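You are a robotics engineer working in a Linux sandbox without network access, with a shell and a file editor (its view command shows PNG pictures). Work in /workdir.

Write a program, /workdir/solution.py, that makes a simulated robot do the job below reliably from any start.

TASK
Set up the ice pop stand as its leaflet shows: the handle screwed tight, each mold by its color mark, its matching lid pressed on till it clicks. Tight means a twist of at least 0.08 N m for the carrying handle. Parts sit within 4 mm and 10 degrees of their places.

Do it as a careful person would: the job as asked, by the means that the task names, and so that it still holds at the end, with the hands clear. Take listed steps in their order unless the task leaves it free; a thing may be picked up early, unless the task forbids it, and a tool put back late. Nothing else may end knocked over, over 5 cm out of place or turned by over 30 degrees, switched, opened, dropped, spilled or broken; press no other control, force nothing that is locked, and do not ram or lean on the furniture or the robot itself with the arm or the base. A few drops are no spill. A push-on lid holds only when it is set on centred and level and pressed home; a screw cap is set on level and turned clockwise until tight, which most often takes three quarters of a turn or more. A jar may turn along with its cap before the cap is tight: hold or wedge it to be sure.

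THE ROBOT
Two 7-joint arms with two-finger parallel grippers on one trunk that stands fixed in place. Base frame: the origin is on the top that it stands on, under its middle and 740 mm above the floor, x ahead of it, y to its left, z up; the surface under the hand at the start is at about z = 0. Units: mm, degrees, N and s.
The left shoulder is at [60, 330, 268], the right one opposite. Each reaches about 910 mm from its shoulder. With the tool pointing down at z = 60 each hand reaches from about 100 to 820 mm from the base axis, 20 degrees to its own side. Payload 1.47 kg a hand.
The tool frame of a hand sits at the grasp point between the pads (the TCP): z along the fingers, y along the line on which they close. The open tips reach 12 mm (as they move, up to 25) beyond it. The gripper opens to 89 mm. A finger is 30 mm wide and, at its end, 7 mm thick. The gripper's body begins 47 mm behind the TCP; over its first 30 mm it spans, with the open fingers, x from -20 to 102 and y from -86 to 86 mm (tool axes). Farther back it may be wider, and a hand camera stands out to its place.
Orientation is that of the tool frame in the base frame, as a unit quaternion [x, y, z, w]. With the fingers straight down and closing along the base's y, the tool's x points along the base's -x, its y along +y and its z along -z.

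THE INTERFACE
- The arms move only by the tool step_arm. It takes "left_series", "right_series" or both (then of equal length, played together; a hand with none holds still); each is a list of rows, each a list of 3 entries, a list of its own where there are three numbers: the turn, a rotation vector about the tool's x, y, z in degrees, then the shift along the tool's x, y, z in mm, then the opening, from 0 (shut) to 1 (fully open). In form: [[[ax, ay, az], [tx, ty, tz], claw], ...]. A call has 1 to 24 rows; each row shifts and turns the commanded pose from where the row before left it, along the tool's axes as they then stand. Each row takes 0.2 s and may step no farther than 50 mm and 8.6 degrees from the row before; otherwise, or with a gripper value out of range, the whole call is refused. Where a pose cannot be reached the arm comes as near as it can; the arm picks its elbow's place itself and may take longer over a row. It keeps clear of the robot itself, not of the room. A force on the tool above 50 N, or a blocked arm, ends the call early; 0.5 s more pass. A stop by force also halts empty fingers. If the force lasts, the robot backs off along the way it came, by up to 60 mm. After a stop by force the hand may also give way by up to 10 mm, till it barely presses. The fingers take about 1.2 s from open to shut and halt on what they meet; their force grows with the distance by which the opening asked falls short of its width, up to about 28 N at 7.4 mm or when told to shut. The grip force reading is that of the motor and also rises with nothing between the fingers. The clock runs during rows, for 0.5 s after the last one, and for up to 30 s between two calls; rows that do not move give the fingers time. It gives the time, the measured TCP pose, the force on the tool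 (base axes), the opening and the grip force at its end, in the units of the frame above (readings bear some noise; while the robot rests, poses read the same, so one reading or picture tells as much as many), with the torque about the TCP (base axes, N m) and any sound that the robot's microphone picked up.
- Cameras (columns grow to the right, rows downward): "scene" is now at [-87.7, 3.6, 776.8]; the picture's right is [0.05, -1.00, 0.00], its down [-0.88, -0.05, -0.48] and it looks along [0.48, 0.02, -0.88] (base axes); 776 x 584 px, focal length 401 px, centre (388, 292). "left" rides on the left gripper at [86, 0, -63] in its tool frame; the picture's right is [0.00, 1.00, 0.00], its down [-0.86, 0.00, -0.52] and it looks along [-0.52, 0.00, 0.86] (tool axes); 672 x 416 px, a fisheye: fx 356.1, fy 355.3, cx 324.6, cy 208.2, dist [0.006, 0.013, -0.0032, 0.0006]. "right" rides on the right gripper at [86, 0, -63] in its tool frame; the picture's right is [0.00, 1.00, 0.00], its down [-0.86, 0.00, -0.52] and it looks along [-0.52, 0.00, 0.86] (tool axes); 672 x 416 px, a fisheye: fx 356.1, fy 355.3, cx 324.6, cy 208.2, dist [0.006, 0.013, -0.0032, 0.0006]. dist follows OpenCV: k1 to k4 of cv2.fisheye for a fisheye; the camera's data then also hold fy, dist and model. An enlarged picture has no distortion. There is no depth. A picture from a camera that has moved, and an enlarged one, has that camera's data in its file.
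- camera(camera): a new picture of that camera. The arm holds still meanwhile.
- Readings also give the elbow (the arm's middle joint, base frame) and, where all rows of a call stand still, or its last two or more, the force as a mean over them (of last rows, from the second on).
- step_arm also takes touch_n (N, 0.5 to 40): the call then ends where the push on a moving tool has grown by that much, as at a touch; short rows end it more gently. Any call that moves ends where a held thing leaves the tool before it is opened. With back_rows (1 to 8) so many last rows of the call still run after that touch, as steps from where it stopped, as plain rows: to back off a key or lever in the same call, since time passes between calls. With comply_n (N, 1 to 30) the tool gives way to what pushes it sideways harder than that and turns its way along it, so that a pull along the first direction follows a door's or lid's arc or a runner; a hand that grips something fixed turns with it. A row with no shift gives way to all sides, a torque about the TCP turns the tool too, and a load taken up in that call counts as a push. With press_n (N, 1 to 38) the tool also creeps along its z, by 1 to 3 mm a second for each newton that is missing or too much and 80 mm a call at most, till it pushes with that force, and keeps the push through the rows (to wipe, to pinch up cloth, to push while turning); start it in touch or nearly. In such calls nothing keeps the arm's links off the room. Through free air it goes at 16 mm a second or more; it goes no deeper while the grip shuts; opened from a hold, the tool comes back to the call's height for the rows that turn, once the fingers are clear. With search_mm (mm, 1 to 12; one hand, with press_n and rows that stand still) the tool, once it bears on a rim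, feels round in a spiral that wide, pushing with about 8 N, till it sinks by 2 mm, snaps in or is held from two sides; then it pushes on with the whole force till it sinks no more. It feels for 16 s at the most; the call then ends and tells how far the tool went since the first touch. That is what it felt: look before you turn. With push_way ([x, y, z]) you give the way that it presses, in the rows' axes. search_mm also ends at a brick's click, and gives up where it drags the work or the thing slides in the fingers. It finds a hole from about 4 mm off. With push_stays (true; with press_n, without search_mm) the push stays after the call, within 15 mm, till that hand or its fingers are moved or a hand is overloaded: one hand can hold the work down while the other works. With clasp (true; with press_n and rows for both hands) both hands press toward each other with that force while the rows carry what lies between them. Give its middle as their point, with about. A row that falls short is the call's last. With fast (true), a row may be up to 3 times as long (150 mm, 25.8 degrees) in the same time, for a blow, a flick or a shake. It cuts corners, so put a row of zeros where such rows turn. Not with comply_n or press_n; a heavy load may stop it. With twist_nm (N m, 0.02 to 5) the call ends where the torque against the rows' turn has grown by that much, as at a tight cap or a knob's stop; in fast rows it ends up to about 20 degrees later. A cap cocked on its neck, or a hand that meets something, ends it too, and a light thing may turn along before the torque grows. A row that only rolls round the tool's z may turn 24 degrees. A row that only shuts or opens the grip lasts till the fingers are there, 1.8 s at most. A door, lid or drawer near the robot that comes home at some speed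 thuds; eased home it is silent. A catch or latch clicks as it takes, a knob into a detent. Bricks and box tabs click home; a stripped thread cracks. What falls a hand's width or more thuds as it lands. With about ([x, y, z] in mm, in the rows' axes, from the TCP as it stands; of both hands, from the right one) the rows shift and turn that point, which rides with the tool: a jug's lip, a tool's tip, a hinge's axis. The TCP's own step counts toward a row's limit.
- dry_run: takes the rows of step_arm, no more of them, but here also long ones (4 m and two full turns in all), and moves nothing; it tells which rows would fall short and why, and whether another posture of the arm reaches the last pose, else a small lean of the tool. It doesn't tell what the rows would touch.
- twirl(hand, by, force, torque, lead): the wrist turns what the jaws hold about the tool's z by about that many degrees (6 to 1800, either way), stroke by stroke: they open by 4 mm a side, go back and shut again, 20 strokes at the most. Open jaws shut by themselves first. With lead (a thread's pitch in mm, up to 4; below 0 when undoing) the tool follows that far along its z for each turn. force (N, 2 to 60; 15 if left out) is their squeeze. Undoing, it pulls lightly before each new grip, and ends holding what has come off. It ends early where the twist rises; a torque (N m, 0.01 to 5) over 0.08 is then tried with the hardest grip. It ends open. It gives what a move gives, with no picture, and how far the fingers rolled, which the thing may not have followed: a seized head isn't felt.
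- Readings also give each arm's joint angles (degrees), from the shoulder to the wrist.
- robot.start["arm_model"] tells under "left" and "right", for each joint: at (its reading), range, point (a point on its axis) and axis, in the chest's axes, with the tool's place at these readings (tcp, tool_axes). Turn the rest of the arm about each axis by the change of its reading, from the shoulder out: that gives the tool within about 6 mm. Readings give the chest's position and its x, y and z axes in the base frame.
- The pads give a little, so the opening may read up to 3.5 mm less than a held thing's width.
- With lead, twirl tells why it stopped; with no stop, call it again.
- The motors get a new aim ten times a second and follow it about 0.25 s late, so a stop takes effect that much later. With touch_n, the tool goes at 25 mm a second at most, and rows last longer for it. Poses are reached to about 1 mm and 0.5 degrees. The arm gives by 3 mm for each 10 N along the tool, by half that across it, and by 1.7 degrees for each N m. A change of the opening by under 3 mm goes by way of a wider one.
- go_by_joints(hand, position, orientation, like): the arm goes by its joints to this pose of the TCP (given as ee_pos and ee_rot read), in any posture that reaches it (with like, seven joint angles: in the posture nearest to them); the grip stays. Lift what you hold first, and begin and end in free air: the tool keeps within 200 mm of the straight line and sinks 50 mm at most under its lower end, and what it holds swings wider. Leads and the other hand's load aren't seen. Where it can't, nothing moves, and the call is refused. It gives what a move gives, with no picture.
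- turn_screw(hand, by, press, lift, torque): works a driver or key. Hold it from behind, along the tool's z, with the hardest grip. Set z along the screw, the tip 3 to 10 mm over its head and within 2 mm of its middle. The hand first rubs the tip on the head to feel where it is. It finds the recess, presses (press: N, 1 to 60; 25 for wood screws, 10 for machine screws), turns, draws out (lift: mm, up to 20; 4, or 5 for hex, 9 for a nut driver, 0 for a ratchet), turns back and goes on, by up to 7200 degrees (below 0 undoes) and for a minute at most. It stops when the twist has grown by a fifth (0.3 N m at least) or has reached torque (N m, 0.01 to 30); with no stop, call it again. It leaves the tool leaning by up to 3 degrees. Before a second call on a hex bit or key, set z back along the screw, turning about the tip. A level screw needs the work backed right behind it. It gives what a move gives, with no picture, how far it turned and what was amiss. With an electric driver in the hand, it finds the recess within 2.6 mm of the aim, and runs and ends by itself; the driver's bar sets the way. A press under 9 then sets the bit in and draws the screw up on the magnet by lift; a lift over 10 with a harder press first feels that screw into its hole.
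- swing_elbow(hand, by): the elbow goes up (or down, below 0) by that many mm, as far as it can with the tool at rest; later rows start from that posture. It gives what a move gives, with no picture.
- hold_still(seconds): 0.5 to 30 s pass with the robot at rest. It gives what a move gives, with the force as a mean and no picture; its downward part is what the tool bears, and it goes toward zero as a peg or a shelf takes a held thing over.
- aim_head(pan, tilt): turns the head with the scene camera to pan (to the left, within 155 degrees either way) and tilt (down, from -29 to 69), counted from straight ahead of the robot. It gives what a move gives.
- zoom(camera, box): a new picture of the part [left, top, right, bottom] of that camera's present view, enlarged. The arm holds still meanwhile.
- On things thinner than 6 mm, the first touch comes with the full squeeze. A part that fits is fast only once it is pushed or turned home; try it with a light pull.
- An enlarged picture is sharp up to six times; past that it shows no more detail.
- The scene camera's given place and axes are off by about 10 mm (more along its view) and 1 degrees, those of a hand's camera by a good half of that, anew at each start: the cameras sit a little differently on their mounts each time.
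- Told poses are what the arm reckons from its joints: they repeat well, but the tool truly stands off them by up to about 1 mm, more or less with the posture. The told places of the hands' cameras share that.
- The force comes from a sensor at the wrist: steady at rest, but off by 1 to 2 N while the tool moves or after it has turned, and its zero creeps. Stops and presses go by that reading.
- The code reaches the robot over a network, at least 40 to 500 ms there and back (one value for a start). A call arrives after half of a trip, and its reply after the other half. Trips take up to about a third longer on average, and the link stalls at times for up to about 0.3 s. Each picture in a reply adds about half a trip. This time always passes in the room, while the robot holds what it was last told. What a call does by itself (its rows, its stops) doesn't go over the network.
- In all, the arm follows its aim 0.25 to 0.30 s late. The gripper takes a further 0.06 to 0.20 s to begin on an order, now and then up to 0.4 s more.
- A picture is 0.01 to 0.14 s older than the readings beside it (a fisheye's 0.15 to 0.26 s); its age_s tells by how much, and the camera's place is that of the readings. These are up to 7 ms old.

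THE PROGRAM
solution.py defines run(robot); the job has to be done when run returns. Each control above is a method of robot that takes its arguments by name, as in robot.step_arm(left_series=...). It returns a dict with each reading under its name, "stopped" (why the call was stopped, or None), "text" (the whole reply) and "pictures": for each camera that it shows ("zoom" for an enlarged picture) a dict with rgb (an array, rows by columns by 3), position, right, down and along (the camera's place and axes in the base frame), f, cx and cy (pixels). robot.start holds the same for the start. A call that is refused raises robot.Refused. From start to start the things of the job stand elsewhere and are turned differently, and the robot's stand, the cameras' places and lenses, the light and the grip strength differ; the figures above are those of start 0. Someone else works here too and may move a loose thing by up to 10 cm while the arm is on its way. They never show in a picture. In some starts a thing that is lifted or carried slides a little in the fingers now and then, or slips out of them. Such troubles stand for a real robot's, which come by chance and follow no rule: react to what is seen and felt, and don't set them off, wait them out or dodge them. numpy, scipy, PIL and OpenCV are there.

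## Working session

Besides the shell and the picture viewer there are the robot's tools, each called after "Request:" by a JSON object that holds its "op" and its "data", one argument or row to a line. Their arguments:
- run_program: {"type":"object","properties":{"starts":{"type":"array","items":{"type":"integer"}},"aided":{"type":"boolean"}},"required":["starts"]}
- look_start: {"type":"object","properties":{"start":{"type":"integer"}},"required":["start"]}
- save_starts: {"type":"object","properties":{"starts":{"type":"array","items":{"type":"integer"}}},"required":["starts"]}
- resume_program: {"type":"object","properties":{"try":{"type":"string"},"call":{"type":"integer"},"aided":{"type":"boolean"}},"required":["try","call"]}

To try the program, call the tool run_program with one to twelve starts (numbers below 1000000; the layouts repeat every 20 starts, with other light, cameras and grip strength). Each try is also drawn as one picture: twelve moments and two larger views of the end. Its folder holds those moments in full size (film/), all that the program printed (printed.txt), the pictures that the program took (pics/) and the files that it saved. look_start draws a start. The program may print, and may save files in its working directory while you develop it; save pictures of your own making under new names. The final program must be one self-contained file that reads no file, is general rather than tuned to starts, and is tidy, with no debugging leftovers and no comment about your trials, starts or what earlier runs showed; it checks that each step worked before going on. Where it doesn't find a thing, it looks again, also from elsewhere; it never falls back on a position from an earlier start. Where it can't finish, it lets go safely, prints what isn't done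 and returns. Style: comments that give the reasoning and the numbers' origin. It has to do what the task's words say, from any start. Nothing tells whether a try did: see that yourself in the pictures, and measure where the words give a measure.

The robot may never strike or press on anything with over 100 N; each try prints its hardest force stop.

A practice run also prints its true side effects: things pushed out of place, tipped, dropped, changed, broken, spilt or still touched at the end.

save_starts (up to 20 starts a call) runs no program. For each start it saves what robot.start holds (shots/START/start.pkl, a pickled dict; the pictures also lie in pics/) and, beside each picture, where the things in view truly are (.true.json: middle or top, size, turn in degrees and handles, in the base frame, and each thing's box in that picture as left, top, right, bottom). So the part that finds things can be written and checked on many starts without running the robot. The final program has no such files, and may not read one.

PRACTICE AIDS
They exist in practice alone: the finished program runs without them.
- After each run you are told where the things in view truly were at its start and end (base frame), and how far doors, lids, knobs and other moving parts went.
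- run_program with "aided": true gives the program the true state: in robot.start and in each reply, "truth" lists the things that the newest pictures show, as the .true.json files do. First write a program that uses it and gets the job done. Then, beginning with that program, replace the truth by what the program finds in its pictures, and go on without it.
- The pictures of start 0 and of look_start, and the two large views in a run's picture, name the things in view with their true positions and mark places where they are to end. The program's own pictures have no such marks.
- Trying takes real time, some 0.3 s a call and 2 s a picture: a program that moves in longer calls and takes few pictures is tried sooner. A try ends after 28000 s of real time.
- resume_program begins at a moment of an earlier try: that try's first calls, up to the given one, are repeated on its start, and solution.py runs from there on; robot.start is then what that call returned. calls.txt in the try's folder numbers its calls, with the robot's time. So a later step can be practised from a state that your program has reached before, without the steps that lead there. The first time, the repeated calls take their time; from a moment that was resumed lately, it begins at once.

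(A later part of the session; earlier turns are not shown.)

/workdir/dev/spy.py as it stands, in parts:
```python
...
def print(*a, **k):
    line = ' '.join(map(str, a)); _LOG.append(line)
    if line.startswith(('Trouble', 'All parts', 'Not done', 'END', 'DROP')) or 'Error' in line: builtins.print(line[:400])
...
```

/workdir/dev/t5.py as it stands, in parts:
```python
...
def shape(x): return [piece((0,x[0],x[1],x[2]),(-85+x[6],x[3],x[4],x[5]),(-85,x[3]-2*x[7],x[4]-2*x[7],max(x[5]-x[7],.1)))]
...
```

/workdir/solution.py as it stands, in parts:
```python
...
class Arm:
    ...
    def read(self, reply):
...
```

Request:
{"op": "run_program", "data": {
  "starts": [213,216,218,220,226,228]
}}

```text
start 213: the program ran to its end; ended at 980 s after 369 calls; force stops 0; side effects: none; picture: runs/029_start213/film.png
truly, at the start (base frame, mm): pop stand middle [303.0, -7.0, 25.0], turned -90.0 degrees; pop mold middle [263.0, 193.0, 21.0], turned -91.0 degrees; pop mold middle [388.0, 191.0, 21.0], turned -91.0 degrees; pop mold middle [324.0, 278.0, 21.0], turned -91.0 degrees; pop mold middle [439.0, 277.0, 21.0], turned -91.0 degrees; pop mold middle [261.0, -189.0, 21.0], turned -88.0 degrees; pop mold middle [349.0, -272.0, 21.0], turned -88.0 degrees; stick lid middle [410.0, 83.0, 71.0], turned -90.0 degrees; stick lid middle [410.0, 7.0, 71.0], turned -90.0 degrees; stick lid middle [410.0, -69.0, 71.0], turned -90.0 degrees; stick lid middle [478.0, 83.0, 71.0], turned -90.0 degrees; stick lid middle [478.0, 7.0, 71.0], turned -90.0 degrees; stick lid middle [478.0, -69.0, 71.0], turned -90.0 degrees; carrying handle middle [456.0, -236.0, 82.0], turned 178.0 degrees; lid rack middle [449.0, 7.0, 40.0], turned -90.0 degrees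; mold board middle [351.0, 235.0, 16.0], turned -91.0 degrees
truly, at the end (base frame, mm): pop stand middle [303.0, -7.0, 25.0], turned -90.0 degrees; pop mold middle [271.0, -73.0, 50.0], turned -89.0 degrees; pop mold middle [335.0, -73.0, 50.0], turned 89.0 degrees; pop mold middle [270.0, 59.0, 50.0], turned -88.0 degrees; pop mold middle [334.0, -6.0, 50.0], turned 90.0 degrees; pop mold middle [270.0, -6.0, 50.0], turned -91.0 degrees; pop mold middle [335.0, 60.0, 50.0], turned 92.0 degrees; stick lid middle [270.0, 59.0, 83.0], turned 91.0 degrees; stick lid middle [335.0, 60.0, 83.0], turned -89.0 degrees; stick lid middle [270.0, -6.0, 83.0], turned 88.0 degrees; stick lid middle [335.0, -73.0, 83.0], turned 89.0 degrees; stick lid middle [271.0, -73.0, 83.0], turned -89.0 degrees; stick lid middle [334.0, -6.0, 83.0], turned 89.0 degrees; carrying handle middle [303.0, -7.0, 109.0], turned -178.0 degrees; mold board middle [351.0, 235.0, 16.0], turned -91.0 degrees; handle board middle [350.0, -229.0, 16.0], turned -88.0 degrees
All parts are fitted.

start 216: the program ran to its end; ended at 996 s after 371 calls; force stops 0; side effects: none; picture: runs/029_start216/film.png
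truly, at the start (base frame, mm): pop stand middle [298.0, 14.0, 25.0], turned -91.0 degrees; pop mold middle [258.0, 208.0, 21.0], turned -88.0 degrees; pop mold middle [383.0, 212.0, 21.0], turned -88.0 degrees; pop mold middle [315.0, 296.0, 21.0], turned -88.0 degrees; pop mold middle [430.0, 299.0, 21.0], turned -88.0 degrees; pop mold middle [286.0, -170.0, 21.0], turned -90.0 degrees; pop mold middle [371.0, -256.0, 21.0], turned -90.0 degrees; stick lid middle [410.0, 83.0, 71.0], turned -90.0 degrees; stick lid middle [410.0, 7.0, 71.0], turned -90.0 degrees; stick lid middle [410.0, -69.0, 71.0], turned -90.0 degrees; stick lid middle [478.0, 83.0, 71.0], turned -90.0 degrees; stick lid middle [478.0, 7.0, 71.0], turned -90.0 degrees; stick lid middle [478.0, -69.0, 71.0], turned -90.0 degrees; carrying handle middle [444.0, -223.0, 82.0], turned -91.0 degrees; mold board middle [344.0, 254.0, 16.0], turned -88.0 degrees; lid rack middle [449.0, 7.0, 40.0], turned -90.0 degrees
truly, at the end (base frame, mm): pop stand middle [298.0, 14.0, 25.0], turned -91.0 degrees; pop mold middle [264.0, -52.0, 50.0], turned -90.0 degrees; pop mold middle [330.0, -53.0, 50.0], turned 89.0 degrees; pop mold middle [266.0, 80.0, 50.0], turned -92.0 degrees; pop mold middle [331.0, 14.0, 50.0], turned 88.0 degrees; pop mold middle [266.0, 15.0, 50.0], turned -92.0 degrees; pop mold middle [332.0, 79.0, 50.0], turned 90.0 degrees; stick lid middle [266.0, 80.0, 83.0], turned 89.0 degrees; stick lid middle [332.0, 79.0, 83.0], turned -91.0 degrees; stick lid middle [266.0, 15.0, 83.0], turned 89.0 degrees; stick lid middle [330.0, -53.0, 83.0], turned 88.0 degrees; stick lid middle [264.0, -52.0, 83.0], turned -90.0 degrees; stick lid middle [331.0, 14.0, 83.0], turned 89.0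 degrees; carrying handle middle [298.0, 14.0, 109.0], turned -85.0 degrees; mold board middle [344.0, 254.0, 16.0], turned -88.0 degrees; handle board middle [374.0, -213.0, 16.0], turned -90.0 degrees
All parts are fitted.

start 218: the program ran to its end; ended at 940 s after 369 calls; force stops 0; side effects: none; picture: runs/029_start218/film.png
truly, at the start (base frame, mm): pop stand middle [303.0, -7.0, 25.0], turned -90.0 degrees; pop mold middle [267.0, 193.0, 21.0], turned -89.0 degrees; pop mold middle [392.0, 195.0, 21.0], turned -89.0 degrees; pop mold middle [325.0, 280.0, 21.0], turned -89.0 degrees; pop mold middle [440.0, 281.0, 21.0], turned -89.0 degrees; pop mold middle [280.0, -185.0, 21.0], turned -88.0 degrees; pop mold middle [368.0, -268.0, 21.0], turned -88.0 degrees; stick lid middle [410.0, 83.0, 71.0], turned -90.0 degrees; stick lid middle [410.0, 7.0, 71.0], turned -90.0 degrees; stick lid middle [410.0, -69.0, 71.0], turned -90.0 degrees; stick lid middle [478.0, 83.0, 71.0], turned -90.0 degrees; stick lid middle [478.0, 7.0, 71.0], turned -90.0 degrees; stick lid middle [478.0, -69.0, 71.0], turned -90.0 degrees; carrying handle middle [452.0, -224.0, 82.0], turned -113.0 degrees; handle board middle [369.0, -225.0, 16.0], turned -88.0 degrees; lid rack middle [449.0, 7.0, 40.0], turned -90.0 degrees
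truly, at the end (base frame, mm): pop stand middle [303.0, -7.0, 25.0], turned -90.0 degrees; pop mold middle [270.0, -74.0, 50.0], turned -91.0 degrees; pop mold middle [336.0, -73.0, 50.0], turned 88.0 degrees; pop mold middle [271.0, 58.0, 50.0], turned -91.0 degrees; pop mold middle [336.0, -6.0, 50.0], turned 90.0 degrees; pop mold middle [270.0, -6.0, 50.0], turned -91.0 degrees; pop mold middle [336.0, 58.0, 50.0], turned 91.0 degrees; stick lid middle [271.0, 58.0, 83.0], turned 90.0 degrees; stick lid middle [336.0, 58.0, 83.0], turned -89.0 degrees; stick lid middle [270.0, -6.0, 83.0], turned 90.0 degrees; stick lid middle [336.0, -73.0, 83.0], turned 88.0 degrees; stick lid middle [270.0, -74.0, 83.0], turned -92.0 degrees; stick lid middle [336.0, -6.0, 83.0], turned 90.0 degrees; carrying handle middle [303.0, -7.0, 109.0], turned -108.0 degrees; mold board middle [353.0, 237.0, 16.0], turned -89.0 degrees; handle board middle [369.0, -225.0, 16.0], turned -88.0 degrees
All parts are fitted.

start 220: the program ran to its end; ended at 1024 s after 371 calls; force stops 0; side effects: none; picture: runs/029_start220/film.png
truly, at the start (base frame, mm): pop stand middle [240.0, -3.0, 25.0], turned -94.0 degrees; pop mold middle [218.0, 196.0, 21.0], turned -86.0 degrees; pop mold middle [342.0, 206.0, 21.0], turned -86.0 degrees; pop mold middle [271.0, 287.0, 21.0], turned -86.0 degrees; pop mold middle [386.0, 295.0, 21.0], turned -86.0 degrees; pop mold middle [236.0, -170.0, 21.0], turned -90.0 degrees; pop mold middle [321.0, -256.0, 21.0], turned -90.0 degrees; stick lid middle [360.0, 83.0, 71.0], turned -90.0 degrees; stick lid middle [360.0, 7.0, 71.0], turned -90.0 degrees; stick lid middle [360.0, -69.0, 71.0], turned -90.0 degrees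; stick lid middle [428.0, 83.0, 71.0], turned -90.0 degrees; stick lid middle [428.0, 7.0, 71.0], turned -90.0 degrees; stick lid middle [428.0, -69.0, 71.0], turned -90.0 degrees; carrying handle middle [399.0, -214.0, 82.0], turned 177.0 degrees; lid rack middle [399.0, 7.0, 40.0], turned -90.0 degrees; handle board middle [324.0, -213.0, 16.0], turned -90.0 degrees
truly, at the end (base frame, mm): pop stand middle [240.0, -3.0, 25.0], turned -94.0 degrees; pop mold middle [202.0, -66.0, 50.0], turned -93.0 degrees; pop mold middle [268.0, -73.0, 50.0], turned 86.0 degrees; pop mold middle [212.0, 64.0, 50.0], turned -93.0 degrees; pop mold middle [273.0, -4.0, 50.0], turned 86.0 degrees; pop mold middle [208.0, 0.0, 50.0], turned -95.0 degrees; pop mold middle [278.0, 60.0, 50.0], turned 86.0 degrees; stick lid middle [212.0, 64.0, 83.0], turned 87.0 degrees; stick lid middle [278.0, 60.0, 83.0], turned -94.0 degrees; stick lid middle [208.0, 0.0, 83.0], turned 86.0 degrees; stick lid middle [268.0, -73.0, 83.0], turned 85.0 degrees; stick lid middle [202.0, -66.0, 83.0], turned -93.0 degrees; stick lid middle [273.0, -4.0, 83.0], turned 86.0 degrees; carrying handle middle [240.0, -3.0, 109.0], turned 173.0 degrees; mold board middle [302.0, 246.0, 16.0], turned -86.0 degrees; handle board middle [324.0, -213.0, 16.0], turned -90.0 degrees
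All parts are fitted.

start 226: the program ran to its end; ended at 947 s after 370 calls; force stops 0; side effects: none; picture: runs/029_start226/film.png
truly, at the start (base frame, mm): pop stand middle [303.0, -7.0, 25.0], turned -90.0 degrees; pop mold middle [267.0, 203.0, 21.0], turned -93.0 degrees; pop mold middle [391.0, 195.0, 21.0], turned -93.0 degrees; pop mold middle [332.0, 285.0, 21.0], turned -93.0 degrees; pop mold middle [446.0, 278.0, 21.0], turned -93.0 degrees; pop mold middle [286.0, -170.0, 21.0], turned -90.0 degrees; pop mold middle [371.0, -256.0, 21.0], turned -90.0 degrees; stick lid middle [410.0, 83.0, 71.0], turned -90.0 degrees; stick lid middle [410.0, 7.0, 71.0], turned -90.0 degrees; stick lid middle [410.0, -69.0, 71.0], turned -90.0 degrees; stick lid middle [478.0, 83.0, 71.0], turned -90.0 degrees; stick lid middle [478.0, 7.0, 71.0], turned -90.0 degrees; stick lid middle [478.0, -69.0, 71.0], turned -90.0 degrees; carrying handle middle [466.0, -192.0, 82.0], turned 16.0 degrees; lid rack middle [449.0, 7.0, 40.0], turned -90.0 degrees; handle board middle [374.0, -213.0, 16.0], turned -90.0 degrees
truly, at the end (base frame, mm): pop stand middle [303.0, -7.0, 25.0], turned -90.0 degrees; pop mold middle [270.0, -73.0, 50.0], turned -90.0 degrees; pop mold middle [336.0, -72.0, 50.0], turned 90.0 degrees; pop mold middle [270.0, 59.0, 50.0], turned -89.0 degrees; pop mold middle [335.0, -8.0, 50.0], turned 90.0 degrees; pop mold middle [270.0, -6.0, 50.0], turned -90.0 degrees; pop mold middle [336.0, 59.0, 50.0], turned 91.0 degrees; stick lid middle [270.0, 59.0, 83.0], turned 91.0 degrees; stick lid middle [336.0, 59.0, 83.0], turned -89.0 degrees; stick lid middle [270.0, -6.0, 83.0], turned 90.0 degrees;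 stick lid middle [336.0, -72.0, 83.0], turned 89.0 degrees; stick lid middle [270.0, -73.0, 83.0], turned -91.0 degrees; stick lid middle [335.0, -8.0, 83.0], turned 90.0 degrees; carrying handle middle [303.0, -7.0, 109.0], turned 16.0 degrees; mold board middle [356.0, 240.0, 16.0], turned -93.0 degrees; handle board middle [374.0, -213.0, 16.0], turned -90.0 degrees
All parts are fitted.

start 228: the program ran to its end; ended at 875 s after 371 calls; force stops 0; side effects: none; picture: runs/029_start228/film.png
truly, at the start (base frame, mm): pop stand middle [293.0, 6.0, 25.0], turned -89.0 degrees; pop mold middle [272.0, 187.0, 21.0], turned -88.0 degrees; pop mold middle [397.0, 192.0, 21.0], turned -88.0 degrees; pop mold middle [329.0, 276.0, 21.0], turned -88.0 degrees; pop mold middle [444.0, 280.0, 21.0], turned -88.0 degrees; pop mold middle [286.0, -170.0, 21.0], turned -90.0 degrees; pop mold middle [371.0, -256.0, 21.0], turned -90.0 degrees; stick lid middle [410.0, 83.0, 71.0], turned -90.0 degrees; stick lid middle [410.0, 7.0, 71.0], turned -90.0 degrees; stick lid middle [410.0, -69.0, 71.0], turned -90.0 degrees; stick lid middle [478.0, 83.0, 71.0], turned -90.0 degrees; stick lid middle [478.0, 7.0, 71.0], turned -90.0 degrees; stick lid middle [478.0, -69.0, 71.0], turned -90.0 degrees; carrying handle middle [459.0, -168.0, 82.0], turned -90.0 degrees; handle board middle [374.0, -213.0, 16.0], turned -90.0 degrees; lid rack middle [449.0, 7.0, 40.0], turned -90.0 degrees
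truly, at the end (base frame, mm): pop stand middle [293.0, 6.0, 25.0], turned -89.0 degrees; pop mold middle [262.0, -62.0, 50.0], turned -88.0 degrees; pop mold middle [326.0, -60.0, 50.0], turned 92.0 degrees; pop mold middle [260.0, 71.0, 50.0], turned -88.0 degrees; pop mold middle [326.0, 7.0, 50.0], turned 92.0 degrees; pop mold middle [261.0, 6.0, 50.0], turned -89.0 degrees; pop mold middle [325.0, 73.0, 50.0], turned 92.0 degrees; stick lid middle [260.0, 71.0, 83.0], turned 92.0 degrees; stick lid middle [325.0, 73.0, 83.0], turned -88.0 degrees; stick lid middle [261.0, 6.0, 83.0], turned 91.0 degrees; stick lid middle [326.0, -60.0, 83.0], turned 91.0 degrees; stick lid middle [262.0, -62.0, 83.0], turned -88.0 degrees; stick lid middle [326.0, 7.0, 83.0], turned 93.0 degrees; carrying handle middle [293.0, 6.0, 109.0], turned -84.0 degrees; mold board middle [358.0, 234.0, 16.0], turned -88.0 degrees; handle board middle [374.0, -213.0, 16.0], turned -90.0 degrees
All parts are fitted.
```

```bash
cd /workdir; for d in runs/029_*; do echo $d; cat $d/printed.txt; done; ls runs/029_start220 runs/029_start220/film; tail -5 runs/029_start220/calls.txt; cat dev/spy.py | head -60; cat dev/full.py
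```

```text
runs/029_start213
All parts are fitted.
runs/029_start216
All parts are fitted.
runs/029_start218
All parts are fitted.
runs/029_start220
All parts are fitted.
runs/029_start226
All parts are fitted.
runs/029_start228
All parts are fitted.
runs/029_start220:
calls.txt
film
film.png
pics
printed.txt
solution.py

runs/029_start220/film:
00_0s.png
01_25s.png
02_55s.png
03_111s.png
04_140s.png
05_251s.png
06_336s.png
07_425s.png
08_527s.png
09_655s.png
10_851s.png
11_1024s.png
367 1016.9 s step_arm
368 1017.4 s camera
369 1022.5 s step_arm
370 1022.9 s zoom
371 1023.9 s zoom


# ---- dev wrapper -----------------------------------------------------------
import resource, pickle, time, functools, traceback
np.set_printoptions(precision=1, suppress=True, linewidth=220)
SPY = dict(views=[], truth=None, t=0, calls=0, n=0)
import builtins
_LOG = []
def print(*a, **k):
    line = ' '.join(map(str, a)); _LOG.append(line)
    if line.startswith(('Trouble', 'All parts', 'Not done', 'END', 'DROP')) or 'Error' in line: builtins.print(line[:400])
def _truth_update(tr):
    if not tr: return
    old = SPY.setdefault('tr', [])
    SPY['truth'] = tr
def _wrap(cls, name, after=None, before=None):
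    f = getattr(cls, name)
    @functools.wraps(f)
    def g(*a, **k):
        if before: before(*a, **k)
        r = f(*a, **k)
        if after: after(r, *a, **k)
        return r
    setattr(cls, name, g)
class SpyRobot:
    def __init__(s, robot):
        s._r = robot; s.start = robot.start; s.Refused = robot.Refused; _truth_update(robot.start.get('truth'))
    def __getattr__(s, name):
        f = getattr(s._r, name)
        def g(**k):
            SPY['calls'] += 1
            r = f(**k); SPY['t'] = r.get('t', SPY['t'])
            if name == 'dry_run':
                if 'short' in r['text'] or not SPY.get('dry'): print(f"   [{SPY['calls']} t{SPY['t']:.0f}] dry {r['text'][:170]}")
                SPY['dry'] = 1
                return r
            if r.get('pictures'): _truth_update(r.get('truth'))
            extra = [l for l in r['text'].split('\n') if not any(l.startswith(p) for p in ('stops so far', 't:', 'left_', 'right_', 'chest', 'head pan', 'left joints', 'right joints', 'stopped'))] if name not in ('camera', 'zoom') else []
            if r['stopped'] or extra:
                h = k.get('hand') or ('left' if 'left_series' in k else 'right')
                print(f"   [{SPY['calls']} t{SPY['t']:.0f}] {name} {h} {np.array(r[h+'_ee_pos'])} F{np.array(r[h+'_wrist_force'])} w{r[h+'_grip_width']} {(r['stopped'] or '').replace('the force on the tool changed by as much as was asked','TOUCH').split('; the commanded')[0][:150]} {' | '.join(extra)[:200]}")
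            return r
        return g
def _after_take(view, cam, *a, **k):
    view.index = len(SPY['views']); view.cam = cam.name; view.truth = SPY['truth']
    p = {k: v for k, v in view.picture.items() if k != 'rgb'}
    SPY['views'].append(dict(p=p, jpg=cv2.imencode('.jpg', view.picture['rgb'], [1, 97, cv2.IMWRITE_JPEG_SAMPLING_FACTOR, cv2.IMWRITE_JPEG_SAMPLING_FACTOR_444])[1], cam=cam.name, mount=view.mount, white=cam.white, error=cam.error, hands=view.hands, truth=SPY['truth'], call=SPY['calls']))
_wrap(Camera, 'take', _after_take)
def _kind(shape):
    return next((k for k, v in SHAPES.items() if v is shape), 'slots' if shape is SLOTS else 'rack')
def _vs_truth(kind, pose, truth):
    names = dict(stand='pop stand', mold='pop mold', lid='stick lid', handle='carrying handle')
    if not truth or kind not in names: return ''
    c = carry(pose, (0, 0, dict(stand=-12.5, mold=-42.5, lid=-9, handle=71.5)[kind]))
    ts = [t for t in truth if t['name'] == names[kind]]
    if not ts: return ''
    t = min(ts, key=lambda t: np.linalg.norm(c - t['centre']))
    return f"err{c - t['centre']} tilt {angle_between(pose[:3, 2], (0, 0, 1)):.0f}/{t['tilt']}"
DEPTH = [0]
def _log_fit(name):
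trace(Job, 'fetch', 'pick', 'drag', 'hand_over', 'seat_mold', 'press_lid', 'screw_handle', 'hold_stand', 'hunt', 'put_back', 'look_round', 'locate', 'inspect')
run = spied(run)
```

View /workdir/runs/029_start220/film.png

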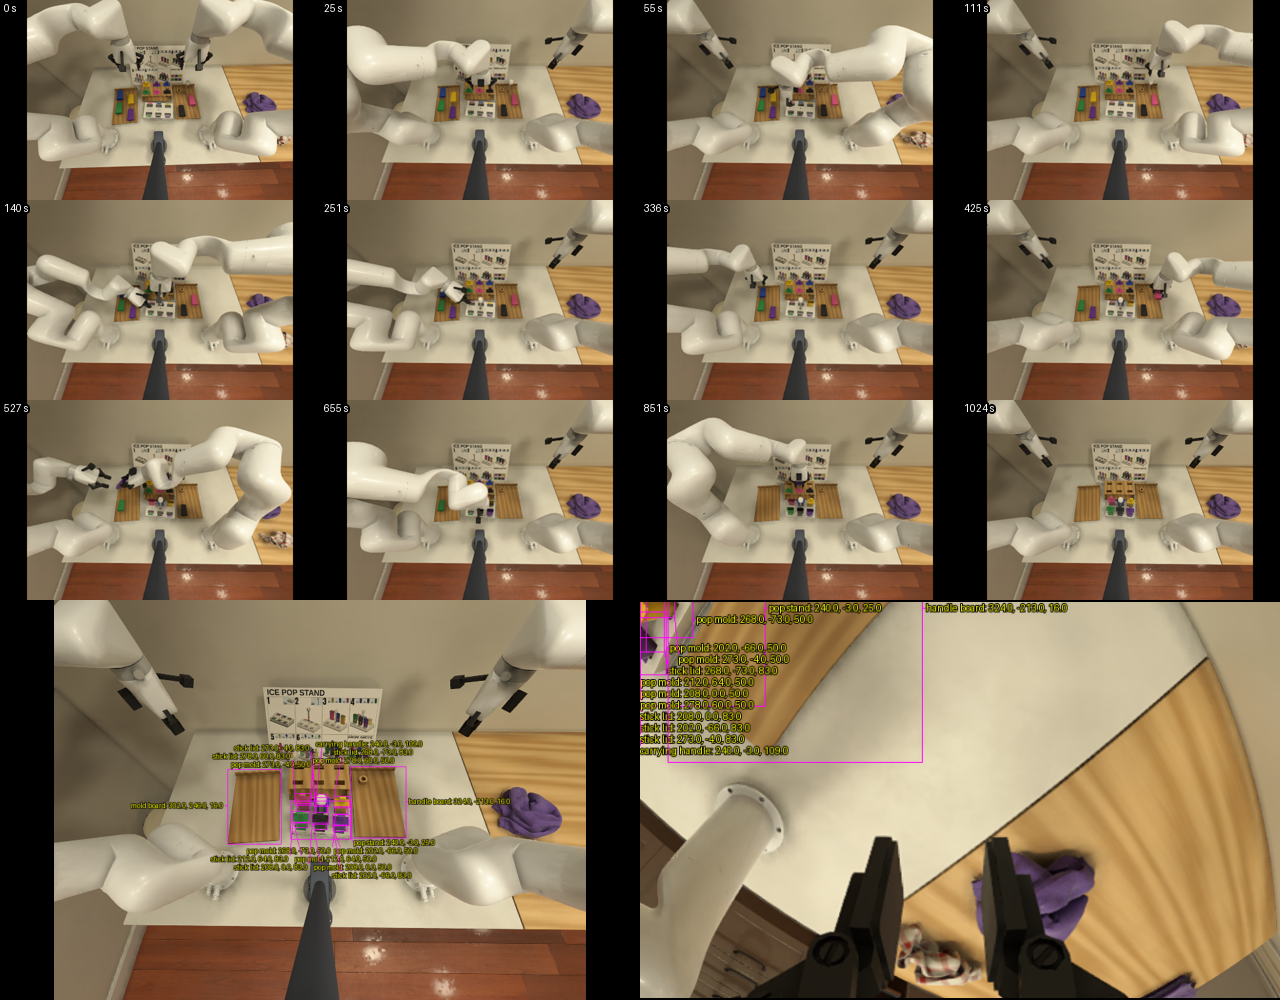

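```bash
cd /workdir; ls runs/029_start220/pics | tail -6; python3 - <<'E'
import glob, cv2, numpy as np
ims=[]
for d in sorted(glob.glob('runs/029_*')):
    f=sorted(glob.glob(d+'/pics/*zoom*.png')+glob.glob(d+'/pics/*zoom*.jpg'))
    print(d,len(f),f[-1:])
    if f:
        im=cv2.imread(f[-1]); ims.append(cv2.resize(im,(560,int(560*im.shape[0]/im.shape[1]))))
h=max(i.shape[0] for i in ims); ims=[np.pad(i,((0,h-i.shape[0]),(0,0),(0,0))) for i in ims]
cv2.imwrite('pics/a.png',np.vstack([np.hstack(ims[:3]),np.hstack(ims[3:6])]))
E
```

```text
413_left.json
413_left.png
415_zoom.json
415_zoom.png
416_zoom.json
416_zoom.png
runs/029_start213 44 ['runs/029_start213/pics/410_zoom.png']
runs/029_start216 46 ['runs/029_start216/pics/415_zoom.png']
runs/029_start218 44 ['runs/029_start218/pics/412_zoom.png']
runs/029_start220 44 ['runs/029_start220/pics/416_zoom.png']
runs/029_start226 44 ['runs/029_start226/pics/412_zoom.png']
runs/029_start228 44 ['runs/029_start228/pics/413_zoom.png']
```

View /workdir/pics/a.png

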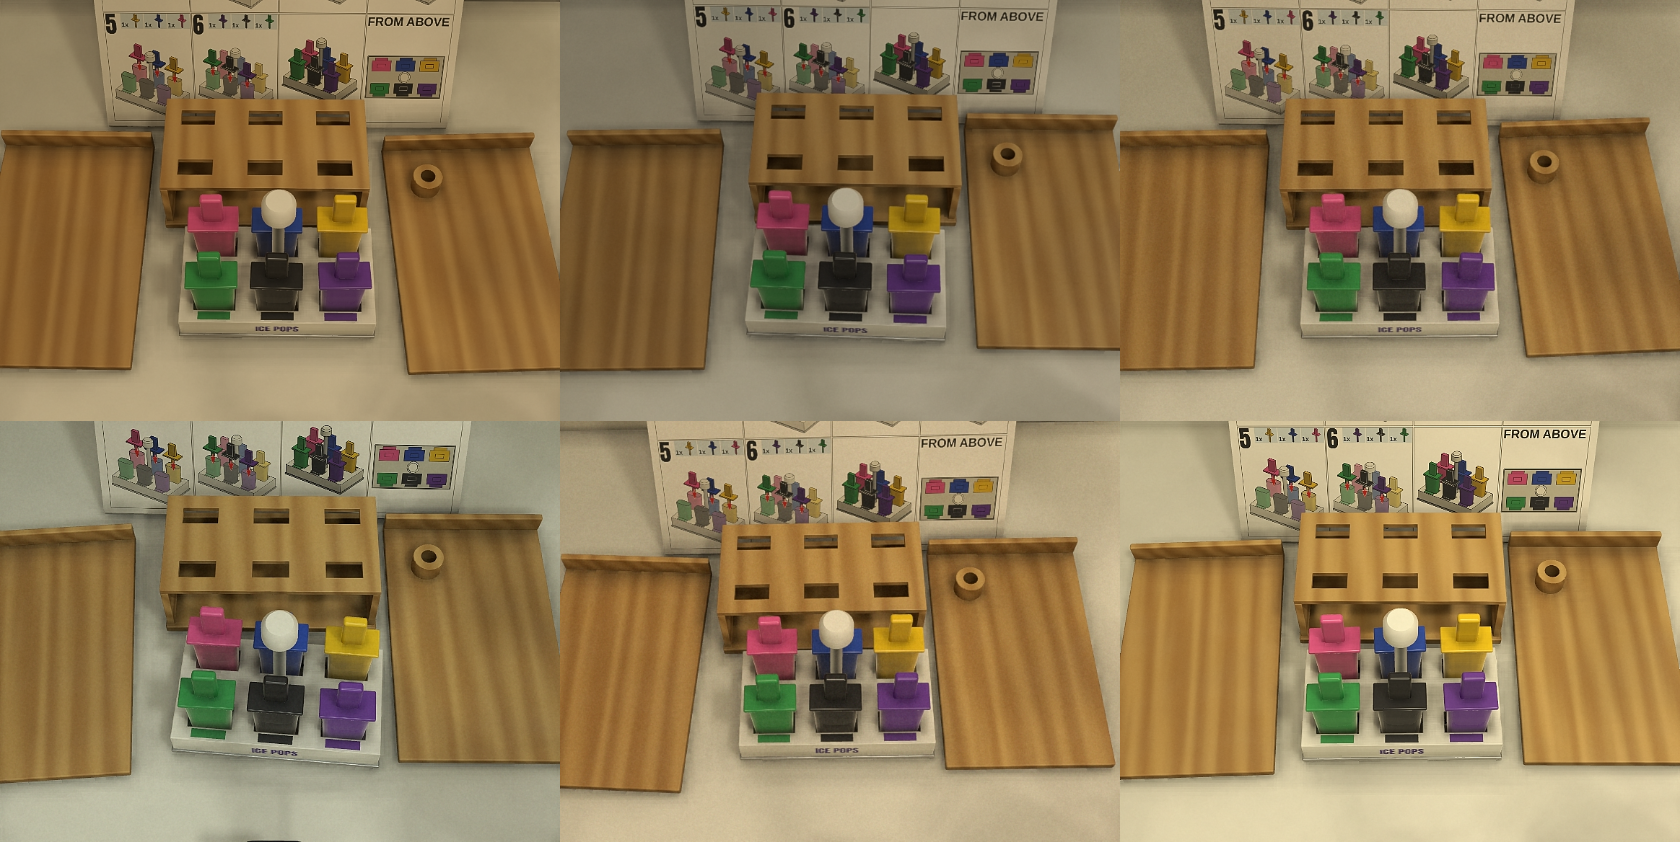

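Request:
{"op": "run_program", "data": {
  "starts": [314,315,316,317,318,319]
}}

```text
start 314: the program ran to its end; ended at 1305 s after 512 calls; force stops 0; side effects: none; picture: runs/030_start314/film.png
truly, at the start (base frame, mm): pop stand middle [234.0, 4.0, 25.0], turned -146.0 degrees; pop mold middle [280.0, 190.0, 21.0], turned -89.0 degrees; pop mold middle [405.0, 192.0, 21.0], turned -89.0 degrees; pop mold middle [338.0, 277.0, 21.0], turned -89.0 degrees; pop mold middle [453.0, 279.0, 21.0], turned -89.0 degrees; pop mold middle [286.0, -170.0, 21.0], turned -90.0 degrees; pop mold middle [371.0, -256.0, 21.0], turned -90.0 degrees; stick lid middle [410.0, 83.0, 71.0], turned -90.0 degrees; stick lid middle [410.0, 7.0, 71.0], turned -90.0 degrees; stick lid middle [410.0, -69.0, 71.0], turned -90.0 degrees; stick lid middle [478.0, 83.0, 71.0], turned -90.0 degrees; stick lid middle [478.0, 7.0, 71.0], turned -90.0 degrees; stick lid middle [478.0, -69.0, 71.0], turned -90.0 degrees; carrying handle middle [437.0, -206.0, 82.0], turned -52.0 degrees; lid rack middle [449.0, 7.0, 40.0], turned -90.0 degrees; handle board middle [374.0, -213.0, 16.0], turned -90.0 degrees
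truly, at the end (base frame, mm): pop stand middle [234.0, 4.0, 25.0], turned -146.0 degrees; pop mold middle [162.0, -5.0, 50.0], turned -147.0 degrees; pop mold middle [199.0, -60.0, 50.0], turned 33.0 degrees; pop mold middle [270.0, 68.0, 50.0], turned -146.0 degrees; pop mold middle [252.0, -24.0, 50.0], turned 33.0 degrees; pop mold middle [217.0, 32.0, 50.0], turned -146.0 degrees; pop mold middle [308.0, 14.0, 50.0], turned 33.0 degrees; stick lid middle [270.0, 68.0, 83.0], turned 33.0 degrees; stick lid middle [308.0, 14.0, 83.0], turned -146.0 degrees; stick lid middle [217.0, 32.0, 83.0], turned 33.0 degrees; stick lid middle [199.0, -60.0, 83.0], turned 33.0 degrees; stick lid middle [162.0, -5.0, 83.0], turned -147.0 degrees; stick lid middle [252.0, -24.0, 83.0], turned 34.0 degrees; carrying handle middle [234.0, 4.0, 109.0], turned -102.0 degrees; mold board middle [366.0, 234.0, 16.0], turned -89.0 degrees; handle board middle [374.0, -213.0, 16.0], turned -90.0 degrees
Trouble: the blue mold is no longer where it was.
Trouble: the black mold slipped out of the left hand.
Trouble: the pink lid slipped out of the left hand.
Trouble: the green lid slipped out of the left hand.
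Trouble: the green lid had to be moved into the open first.
All parts are fitted.

start 315: the program ran to its end; ended at 1018 s after 379 calls; force stops 0; side effects: none; picture: runs/030_start315/film.png
truly, at the start (base frame, mm): pop stand middle [203.0, -57.0, 25.0], turned -90.0 degrees; pop mold middle [164.0, 151.0, 21.0], turned -89.0 degrees; pop mold middle [289.0, 152.0, 21.0], turned -89.0 degrees; pop mold middle [222.0, 238.0, 21.0], turned -89.0 degrees; pop mold middle [337.0, 239.0, 21.0], turned -89.0 degrees; pop mold middle [186.0, -220.0, 21.0], turned -90.0 degrees; pop mold middle [271.0, -306.0, 21.0], turned -90.0 degrees; stick lid middle [310.0, 33.0, 71.0], turned -90.0 degrees; stick lid middle [310.0, -43.0, 71.0], turned -90.0 degrees; stick lid middle [310.0, -119.0, 71.0], turned -90.0 degrees; stick lid middle [378.0, 33.0, 71.0], turned -90.0 degrees; stick lid middle [378.0, -43.0, 71.0], turned -90.0 degrees; stick lid middle [378.0, -119.0, 71.0], turned -90.0 degrees; carrying handle middle [319.0, -227.0, 82.0], turned 58.0 degrees; ice pop leaflet middle [520.0, -57.0, 133.0], turned -90.0 degrees; lid rack middle [349.0, -43.0, 40.0], turned -90.0 degrees
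truly, at the end (base frame, mm): pop stand middle [202.0, -58.0, 25.0], turned -91.0 degrees; pop mold middle [168.0, -123.0, 50.0], turned -91.0 degrees; pop mold middle [234.0, -123.0, 50.0], turned 90.0 degrees; pop mold middle [170.0, 9.0, 50.0], turned -90.0 degrees; pop mold middle [235.0, -57.0, 50.0], turned 90.0 degrees; pop mold middle [169.0, -56.0, 50.0], turned -90.0 degrees; pop mold middle [236.0, 8.0, 50.0], turned 90.0 degrees; stick lid middle [170.0, 9.0, 83.0], turned 90.0 degrees; stick lid middle [236.0, 8.0, 83.0], turned -90.0 degrees; stick lid middle [169.0, -56.0, 83.0], turned 90.0 degrees; stick lid middle [234.0, -123.0, 83.0], turned -90.0 degrees; stick lid middle [168.0, -123.0, 83.0], turned -91.0 degrees; stick lid middle [235.0, -57.0, 83.0], turned 90.0 degrees; carrying handle middle [202.0, -58.0, 109.0], turned 58.0 degrees; handle board middle [274.0, -263.0, 16.0], turned -90.0 degrees; mold board middle [251.0, 195.0, 16.0], turned -89.0 degrees
All parts are fitted.

start 316: the program ran to its end; ended at 2565 s after 675 calls; force stops 0; side effects: none; picture: runs/030_start316/film.png
truly, at the start (base frame, mm): pop stand middle [298.0, 14.0, 25.0], turned -91.0 degrees; pop mold middle [258.0, 208.0, 21.0], turned -88.0 degrees; pop mold middle [383.0, 211.0, 21.0], turned -88.0 degrees; pop mold middle [315.0, 296.0, 21.0], turned -88.0 degrees; pop mold middle [430.0, 299.0, 21.0], turned -88.0 degrees; pop mold middle [286.0, -170.0, 21.0], turned -90.0 degrees; pop mold middle [371.0, -256.0, 21.0], turned -90.0 degrees; stick lid middle [410.0, 83.0, 71.0], turned -90.0 degrees; stick lid middle [410.0, 7.0, 71.0], turned -90.0 degrees; stick lid middle [410.0, -69.0, 71.0], turned -90.0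 degrees; stick lid middle [478.0, 83.0, 71.0], turned -90.0 degrees; stick lid middle [478.0, 7.0, 71.0], turned -90.0 degrees; stick lid middle [478.0, -69.0, 71.0], turned -90.0 degrees; carrying handle middle [444.0, -223.0, 82.0], turned -91.0 degrees; ice pop leaflet middle [620.0, -7.0, 133.0], turned -90.0 degrees; lid rack middle [449.0, 7.0, 40.0], turned -90.0 degrees
truly, at the end (base frame, mm): pop stand middle [298.0, 13.0, 25.0], turned -91.0 degrees; pop mold middle [265.0, -53.0, 50.0], turned -92.0 degrees; pop mold middle [330.0, -54.0, 50.0], turned 90.0 degrees; pop mold middle [267.0, 79.0, 50.0], turned -91.0 degrees; pop mold middle [331.0, 13.0, 50.0], turned 89.0 degrees; pop mold middle [266.0, 14.0, 50.0], turned -92.0 degrees; pop mold middle [332.0, 78.0, 50.0], turned 90.0 degrees; stick lid middle [267.0, 79.0, 83.0], turned 89.0 degrees; stick lid middle [332.0, 78.0, 83.0], turned -90.0 degrees; stick lid middle [266.0, 14.0, 83.0], turned 89.0 degrees; stick lid middle [330.0, -54.0, 83.0], turned 89.0 degrees; stick lid middle [265.0, -53.0, 83.0], turned -91.0 degrees; stick lid middle [331.0, 13.0, 83.0], turned 89.0 degrees; carrying handle middle [298.0, 13.0, 109.0], turned -84.0 degrees; mold board middle [344.0, 253.0, 16.0], turned -88.0 degrees; handle board middle [374.0, -213.0, 16.0], turned -90.0 degrees
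Trouble: the handle slipped out of the right hand.
Trouble: the handle had to be moved into the open first.
All parts are fitted.

start 317: the program ran to its end; ended at 926 s after 393 calls; force stops 0; side effects: none; picture: runs/030_start317/film.png
truly, at the start (base frame, mm): pop stand middle [290.0, -1.0, 25.0], turned -94.0 degrees; pop mold middle [270.0, 197.0, 21.0], turned -80.0 degrees; pop mold middle [393.0, 218.0, 21.0], turned -80.0 degrees; pop mold middle [314.0, 292.0, 21.0], turned -80.0 degrees; pop mold middle [427.0, 312.0, 21.0], turned -80.0 degrees; pop mold middle [276.0, -175.0, 21.0], turned -89.0 degrees; pop mold middle [362.0, -260.0, 21.0], turned -89.0 degrees; stick lid middle [410.0, 83.0, 71.0], turned -90.0 degrees; stick lid middle [410.0, 7.0, 71.0], turned -90.0 degrees; stick lid middle [410.0, -69.0, 71.0], turned -90.0 degrees; stick lid middle [478.0, 83.0, 71.0], turned -90.0 degrees; stick lid middle [478.0, 7.0, 71.0], turned -90.0 degrees; stick lid middle [478.0, -69.0, 71.0], turned -90.0 degrees; carrying handle middle [448.0, -171.0, 82.0], turned -89.0 degrees; mold board middle [348.0, 254.0, 16.0], turned -80.0 degrees; lid rack middle [449.0, 7.0, 40.0], turned -90.0 degrees
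truly, at the end (base frame, mm): pop stand middle [290.0, -1.0, 25.0], turned -94.0 degrees; pop mold middle [254.0, -64.0, 50.0], turned -93.0 degrees; pop mold middle [316.0, -69.0, 50.0], turned 86.0 degrees; pop mold middle [263.0, 67.0, 50.0], turned -94.0 degrees; pop mold middle [323.0, -3.0, 50.0], turned -93.0 degrees; pop mold middle [259.0, 3.0, 50.0], turned -96.0 degrees; pop mold middle [328.0, 62.0, 50.0], turned 86.0 degrees; stick lid middle [263.0, 67.0, 83.0], turned 86.0 degrees; stick lid middle [328.0, 62.0, 83.0], turned -93.0 degrees; stick lid middle [259.0, 3.0, 83.0], turned 84.0 degrees; stick lid middle [316.0, -69.0, 83.0], turned 85.0 degrees; stick lid middle [254.0, -64.0, 83.0], turned -93.0 degrees; stick lid middle [323.0, -3.0, 83.0], turned 87.0 degrees; carrying handle middle [290.0, -1.0, 109.0], turned 3.0 degrees; mold board middle [348.0, 254.0, 16.0], turned -80.0 degrees; handle board middle [364.0, -217.0, 16.0], turned -89.0 degrees
Trouble: the blue mold is no longer where it was.
All parts are fitted.

start 318: the program ran to its end; ended at 896 s after 366 calls; force stops 0; side effects: none; picture: runs/030_start318/film.png
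truly, at the start (base frame, mm): pop stand middle [303.0, -7.0, 25.0], turned -90.0 degrees; pop mold middle [267.0, 193.0, 21.0], turned -89.0 degrees; pop mold middle [392.0, 195.0, 21.0], turned -89.0 degrees; pop mold middle [325.0, 280.0, 21.0], turned -89.0 degrees; pop mold middle [440.0, 281.0, 21.0], turned -89.0 degrees; pop mold middle [280.0, -185.0, 21.0], turned -88.0 degrees; pop mold middle [368.0, -268.0, 21.0], turned -88.0 degrees; stick lid middle [410.0, 83.0, 71.0], turned -90.0 degrees; stick lid middle [410.0, 7.0, 71.0], turned -90.0 degrees; stick lid middle [410.0, -69.0, 71.0], turned -90.0 degrees; stick lid middle [478.0, 83.0, 71.0], turned -90.0 degrees; stick lid middle [478.0, 7.0, 71.0], turned -90.0 degrees; stick lid middle [478.0, -69.0, 71.0], turned -90.0 degrees; carrying handle middle [452.0, -224.0, 82.0], turned -113.0 degrees; handle board middle [369.0, -225.0, 16.0], turned -88.0 degrees; lid rack middle [449.0, 7.0, 40.0], turned -90.0 degrees
truly, at the end (base frame, mm): pop stand middle [303.0, -7.0, 25.0], turned -90.0 degrees; pop mold middle [271.0, -74.0, 50.0], turned -90.0 degrees; pop mold middle [336.0, -73.0, 50.0], turned 89.0 degrees; pop mold middle [270.0, 59.0, 50.0], turned -90.0 degrees; pop mold middle [336.0, -7.0, 50.0], turned 89.0 degrees; pop mold middle [270.0, -8.0, 50.0], turned -91.0 degrees; pop mold middle [336.0, 59.0, 50.0], turned 91.0 degrees; stick lid middle [270.0, 59.0, 83.0], turned 90.0 degrees; stick lid middle [336.0, 59.0, 83.0], turned -88.0 degrees; stick lid middle [270.0, -8.0, 83.0], turned 90.0 degrees; stick lid middle [336.0, -73.0, 83.0], turned 89.0 degrees; stick lid middle [271.0, -74.0, 83.0], turned -91.0 degrees; stick lid middle [336.0, -7.0, 83.0], turned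 90.0 degrees; carrying handle middle [303.0, -7.0, 109.0], turned -112.0 degrees; mold board middle [353.0, 237.0, 16.0], turned -89.0 degrees; handle board middle [369.0, -225.0, 16.0], turned -88.0 degrees
All parts are fitted.

start 319: the program ran to its end; ended at 935 s after 401 calls; force stops 0; side effects: none; picture: runs/030_start319/film.png
truly, at the start (base frame, mm): pop stand middle [303.0, -7.0, 25.0], turned -90.0 degrees; pop mold middle [261.0, 217.0, 21.0], turned -97.0 degrees; pop mold middle [385.0, 201.0, 21.0], turned -97.0 degrees; pop mold middle [331.0, 295.0, 21.0], turned -97.0 degrees; pop mold middle [445.0, 280.0, 21.0], turned -97.0 degrees; pop mold middle [286.0, -170.0, 21.0], turned -90.0 degrees; pop mold middle [371.0, -256.0, 21.0], turned -90.0 degrees; stick lid middle [410.0, 83.0, 71.0], turned -90.0 degrees; stick lid middle [410.0, 7.0, 71.0], turned -90.0 degrees; stick lid middle [410.0, -69.0, 71.0], turned -90.0 degrees; stick lid middle [478.0, 83.0, 71.0], turned -90.0 degrees; stick lid middle [478.0, 7.0, 71.0], turned -90.0 degrees; stick lid middle [478.0, -69.0, 71.0], turned -90.0 degrees; carrying handle middle [419.0, -149.0, 82.0], turned 180.0 degrees; handle board middle [374.0, -213.0, 16.0], turned -90.0 degrees; lid rack middle [449.0, 7.0, 40.0], turned -90.0 degrees
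truly, at the end (base frame, mm): pop stand middle [303.0, -7.0, 25.0], turned -90.0 degrees; pop mold middle [270.0, -72.0, 50.0], turned -90.0 degrees; pop mold middle [336.0, -74.0, 50.0], turned 89.0 degrees; pop mold middle [271.0, 59.0, 50.0], turned -90.0 degrees; pop mold middle [335.0, -6.0, 50.0], turned 90.0 degrees; pop mold middle [271.0, -6.0, 50.0], turned -90.0 degrees; pop mold middle [336.0, 60.0, 50.0], turned 90.0 degrees; stick lid middle [271.0, 59.0, 83.0], turned 90.0 degrees; stick lid middle [336.0, 60.0, 83.0], turned -89.0 degrees; stick lid middle [271.0, -6.0, 83.0], turned 90.0 degrees; stick lid middle [336.0, -74.0, 83.0], turned 90.0 degrees; stick lid middle [270.0, -72.0, 83.0], turned -90.0 degrees; stick lid middle [335.0, -6.0, 83.0], turned 90.0 degrees; carrying handle middle [303.0, -7.0, 109.0], turned 178.0 degrees; mold board middle [353.0, 249.0, 16.0], turned -97.0 degrees; handle board middle [374.0, -213.0, 16.0], turned -90.0 degrees
Trouble: the black mold has slid in the left hand.
All parts are fitted.
```

```bash
cd /workdir; cmp solution.py /tmp/solution_029.py && for d in runs/029_* runs/030_*; do cmp solution.py $d/solution.py || echo differs $d; done; echo compared
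python3 - <<'E'
import glob, cv2, numpy as np
ims=[]
for d in sorted(glob.glob('runs/030_*')):
    f=sorted(glob.glob(d+'/pics/*zoom*.png'))
    print(d,len(f),f[-1:]); print(open(d+'/printed.txt').read())
    im=cv2.imread(f[-1]); ims.append(cv2.resize(im,(560,int(560*im.shape[0]/im.shape[1]))))
h=max(i.shape[0] for i in ims); ims=[np.pad(i,((0,h-i.shape[0]),(0,0),(0,0))) for i in ims]
cv2.imwrite('pics/a.png',np.vstack([np.hstack(ims[:3]),np.hstack(ims[3:6])]))
# offsets of the true end positions from the slots
R={314:((234,4,-146),[(162,-5,-147),(199,-60,33),(270,68,-146),(252,-24,33),(217,32,-146),(308,14,33)]),
315:((202,-58,-91),[(168,-123,-91),(234,-123,90),(170,9,-90),(235,-57,90),(169,-56,-90),(236,8,90)]),
316:((298,13,-91),[(265,-53,-92),(330,-54,90),(267,79,-91),(331,13,89),(266,14,-92),(332,78,90)]),
317:((290,-1,-94),[(254,-64,-93),(316,-69,86),(263,67,-94),(323,-3,-93),(259,3,-96),(328,62,86)]),
318:((303,-7,-90),[(271,-74,-90),(336,-73,89),(270,59,-90),(336,-7,89),(270,-8,-91),(336,59,91)]),
319:((303,-7,-90),[(270,-72,-90),(336,-74,89),(271,59,-90),(335,-6,90),(271,-6,-90),(336,60,90)]),
213:((303,-7,-90),[(271,-73,-89),(335,-73,89),(270,59,-88),(334,-6,90),(270,-6,-91),(335,60,92)]),
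216:((298,14,-91),[(264,-52,-90),(330,-53,89),(266,80,-92),(331,14,88),(266,15,-92),(332,79,90)]),
218:((303,-7,-90),[(270,-74,-91),(336,-73,88),(271,58,-91),(336,-6,90),(270,-6,-91),(336,58,91)]),
220:((240,-3,-94),[(202,-66,-93),(268,-73,86),(212,64,-93),(273,-4,86),(208,0,-95),(278,60,86)]),
226:((303,-7,-90),[(270,-73,-90),(336,-72,90),(270,59,-89),(335,-8,90),(270,-6,-90),(336,59,91)]),
228:((293,6,-89),[(262,-62,-88),(326,-60,92),(260,71,-88),(326,7,92),(261,6,-89),(325,73,92)])}
seats=[(-32,-66),(32,-66),(-32,66),(32,0),(-32,0),(32,66)]
for n,((x,y,a),ms) in R.items():
    t=np.radians(a+90); M=np.array([[np.cos(t),-np.sin(t)],[np.sin(t),np.cos(t)]])
    print(n,'worst mm %.1f'%max(np.linalg.norm(np.array(m[:2])-(x,y)-M@s) for m,s in zip(ms,seats)),'deg',max(abs((m[2]-a+90)%180-90) for m in ms))
E
grep -n twirl runs/030_*/calls.txt runs/029_*/calls.txt | head -40
```

```text
compared
runs/030_start314 76 ['runs/030_start314/pics/561_zoom.png']
Trouble: the blue mold is no longer where it was.
Trouble: the black mold slipped out of the left hand.
Trouble: the pink lid slipped out of the left hand.
Trouble: the green lid slipped out of the left hand.
Trouble: the green lid had to be moved into the open first.
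All parts are fitted.

runs/030_start315 44 ['runs/030_start315/pics/425_zoom.png']
All parts are fitted.

runs/030_start316 169 ['runs/030_start316/pics/730_zoom.png']
Trouble: the handle slipped out of the right hand.
Trouble: the handle had to be moved into the open first.
All parts are fitted.

runs/030_start317 53 ['runs/030_start317/pics/435_zoom.png']
Trouble: the blue mold is no longer where it was.
All parts are fitted.

runs/030_start318 42 ['runs/030_start318/pics/409_zoom.png']
All parts are fitted.

runs/030_start319 46 ['runs/030_start319/pics/445_zoom.png']
Trouble: the black mold has slid in the left hand.
All parts are fitted.

314 worst mm 1.9 deg 1
315 worst mm 1.9 deg 1
316 worst mm 1.2 deg 1
317 worst mm 2.0 deg 2
318 worst mm 1.4 deg 1
319 worst mm 1.4 deg 1
213 worst mm 1.4 deg 2
216 worst mm 1.3 deg 1
218 worst mm 1.4 deg 2
220 worst mm 2.0 deg 1
226 worst mm 1.4 deg 1
228 worst mm 1.5 deg 1
runs/030_start314/calls.txt:55:55 173.8 s twirl
runs/030_start314/calls.txt:56:56 212.0 s twirl
runs/030_start315/calls.txt:56:56 187.8 s twirl
runs/030_start315/calls.txt:57:57 227.2 s twirl
runs/030_start316/calls.txt:362:362 1838.0 s twirl
runs/030_start316/calls.txt:363:363 1879.2 s twirl
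runs/030_start317/calls.txt:61:61 181.4 s twirl
runs/030_start317/calls.txt:62:62 219.8 s twirl
runs/030_start318/calls.txt:53:53 167.3 s twirl
runs/030_start318/calls.txt:54:54 205.9 s twirl
runs/030_start319/calls.txt:56:56 162.0 s twirl
runs/030_start319/calls.txt:57:57 199.7 s twirl
runs/029_start213/calls.txt:55:55 185.7 s twirl
runs/029_start213/calls.txt:56:56 234.8 s twirl
runs/029_start216/calls.txt:59:59 194.7 s twirl
runs/029_start216/calls.txt:60:60 233.9 s twirl
runs/029_start218/calls.txt:56:56 182.9 s twirl
runs/029_start218/calls.txt:57:57 221.8 s twirl
runs/029_start220/calls.txt:55:55 197.8 s twirl
runs/029_start220/calls.txt:56:56 238.4 s twirl
runs/029_start226/calls.txt:55:55 185.1 s twirl
runs/029_start226/calls.txt:56:56 223.3 s twirl
runs/029_start228/calls.txt:56:56 171.0 s twirl
runs/029_start228/calls.txt:57:57 209.7 s twirl
```

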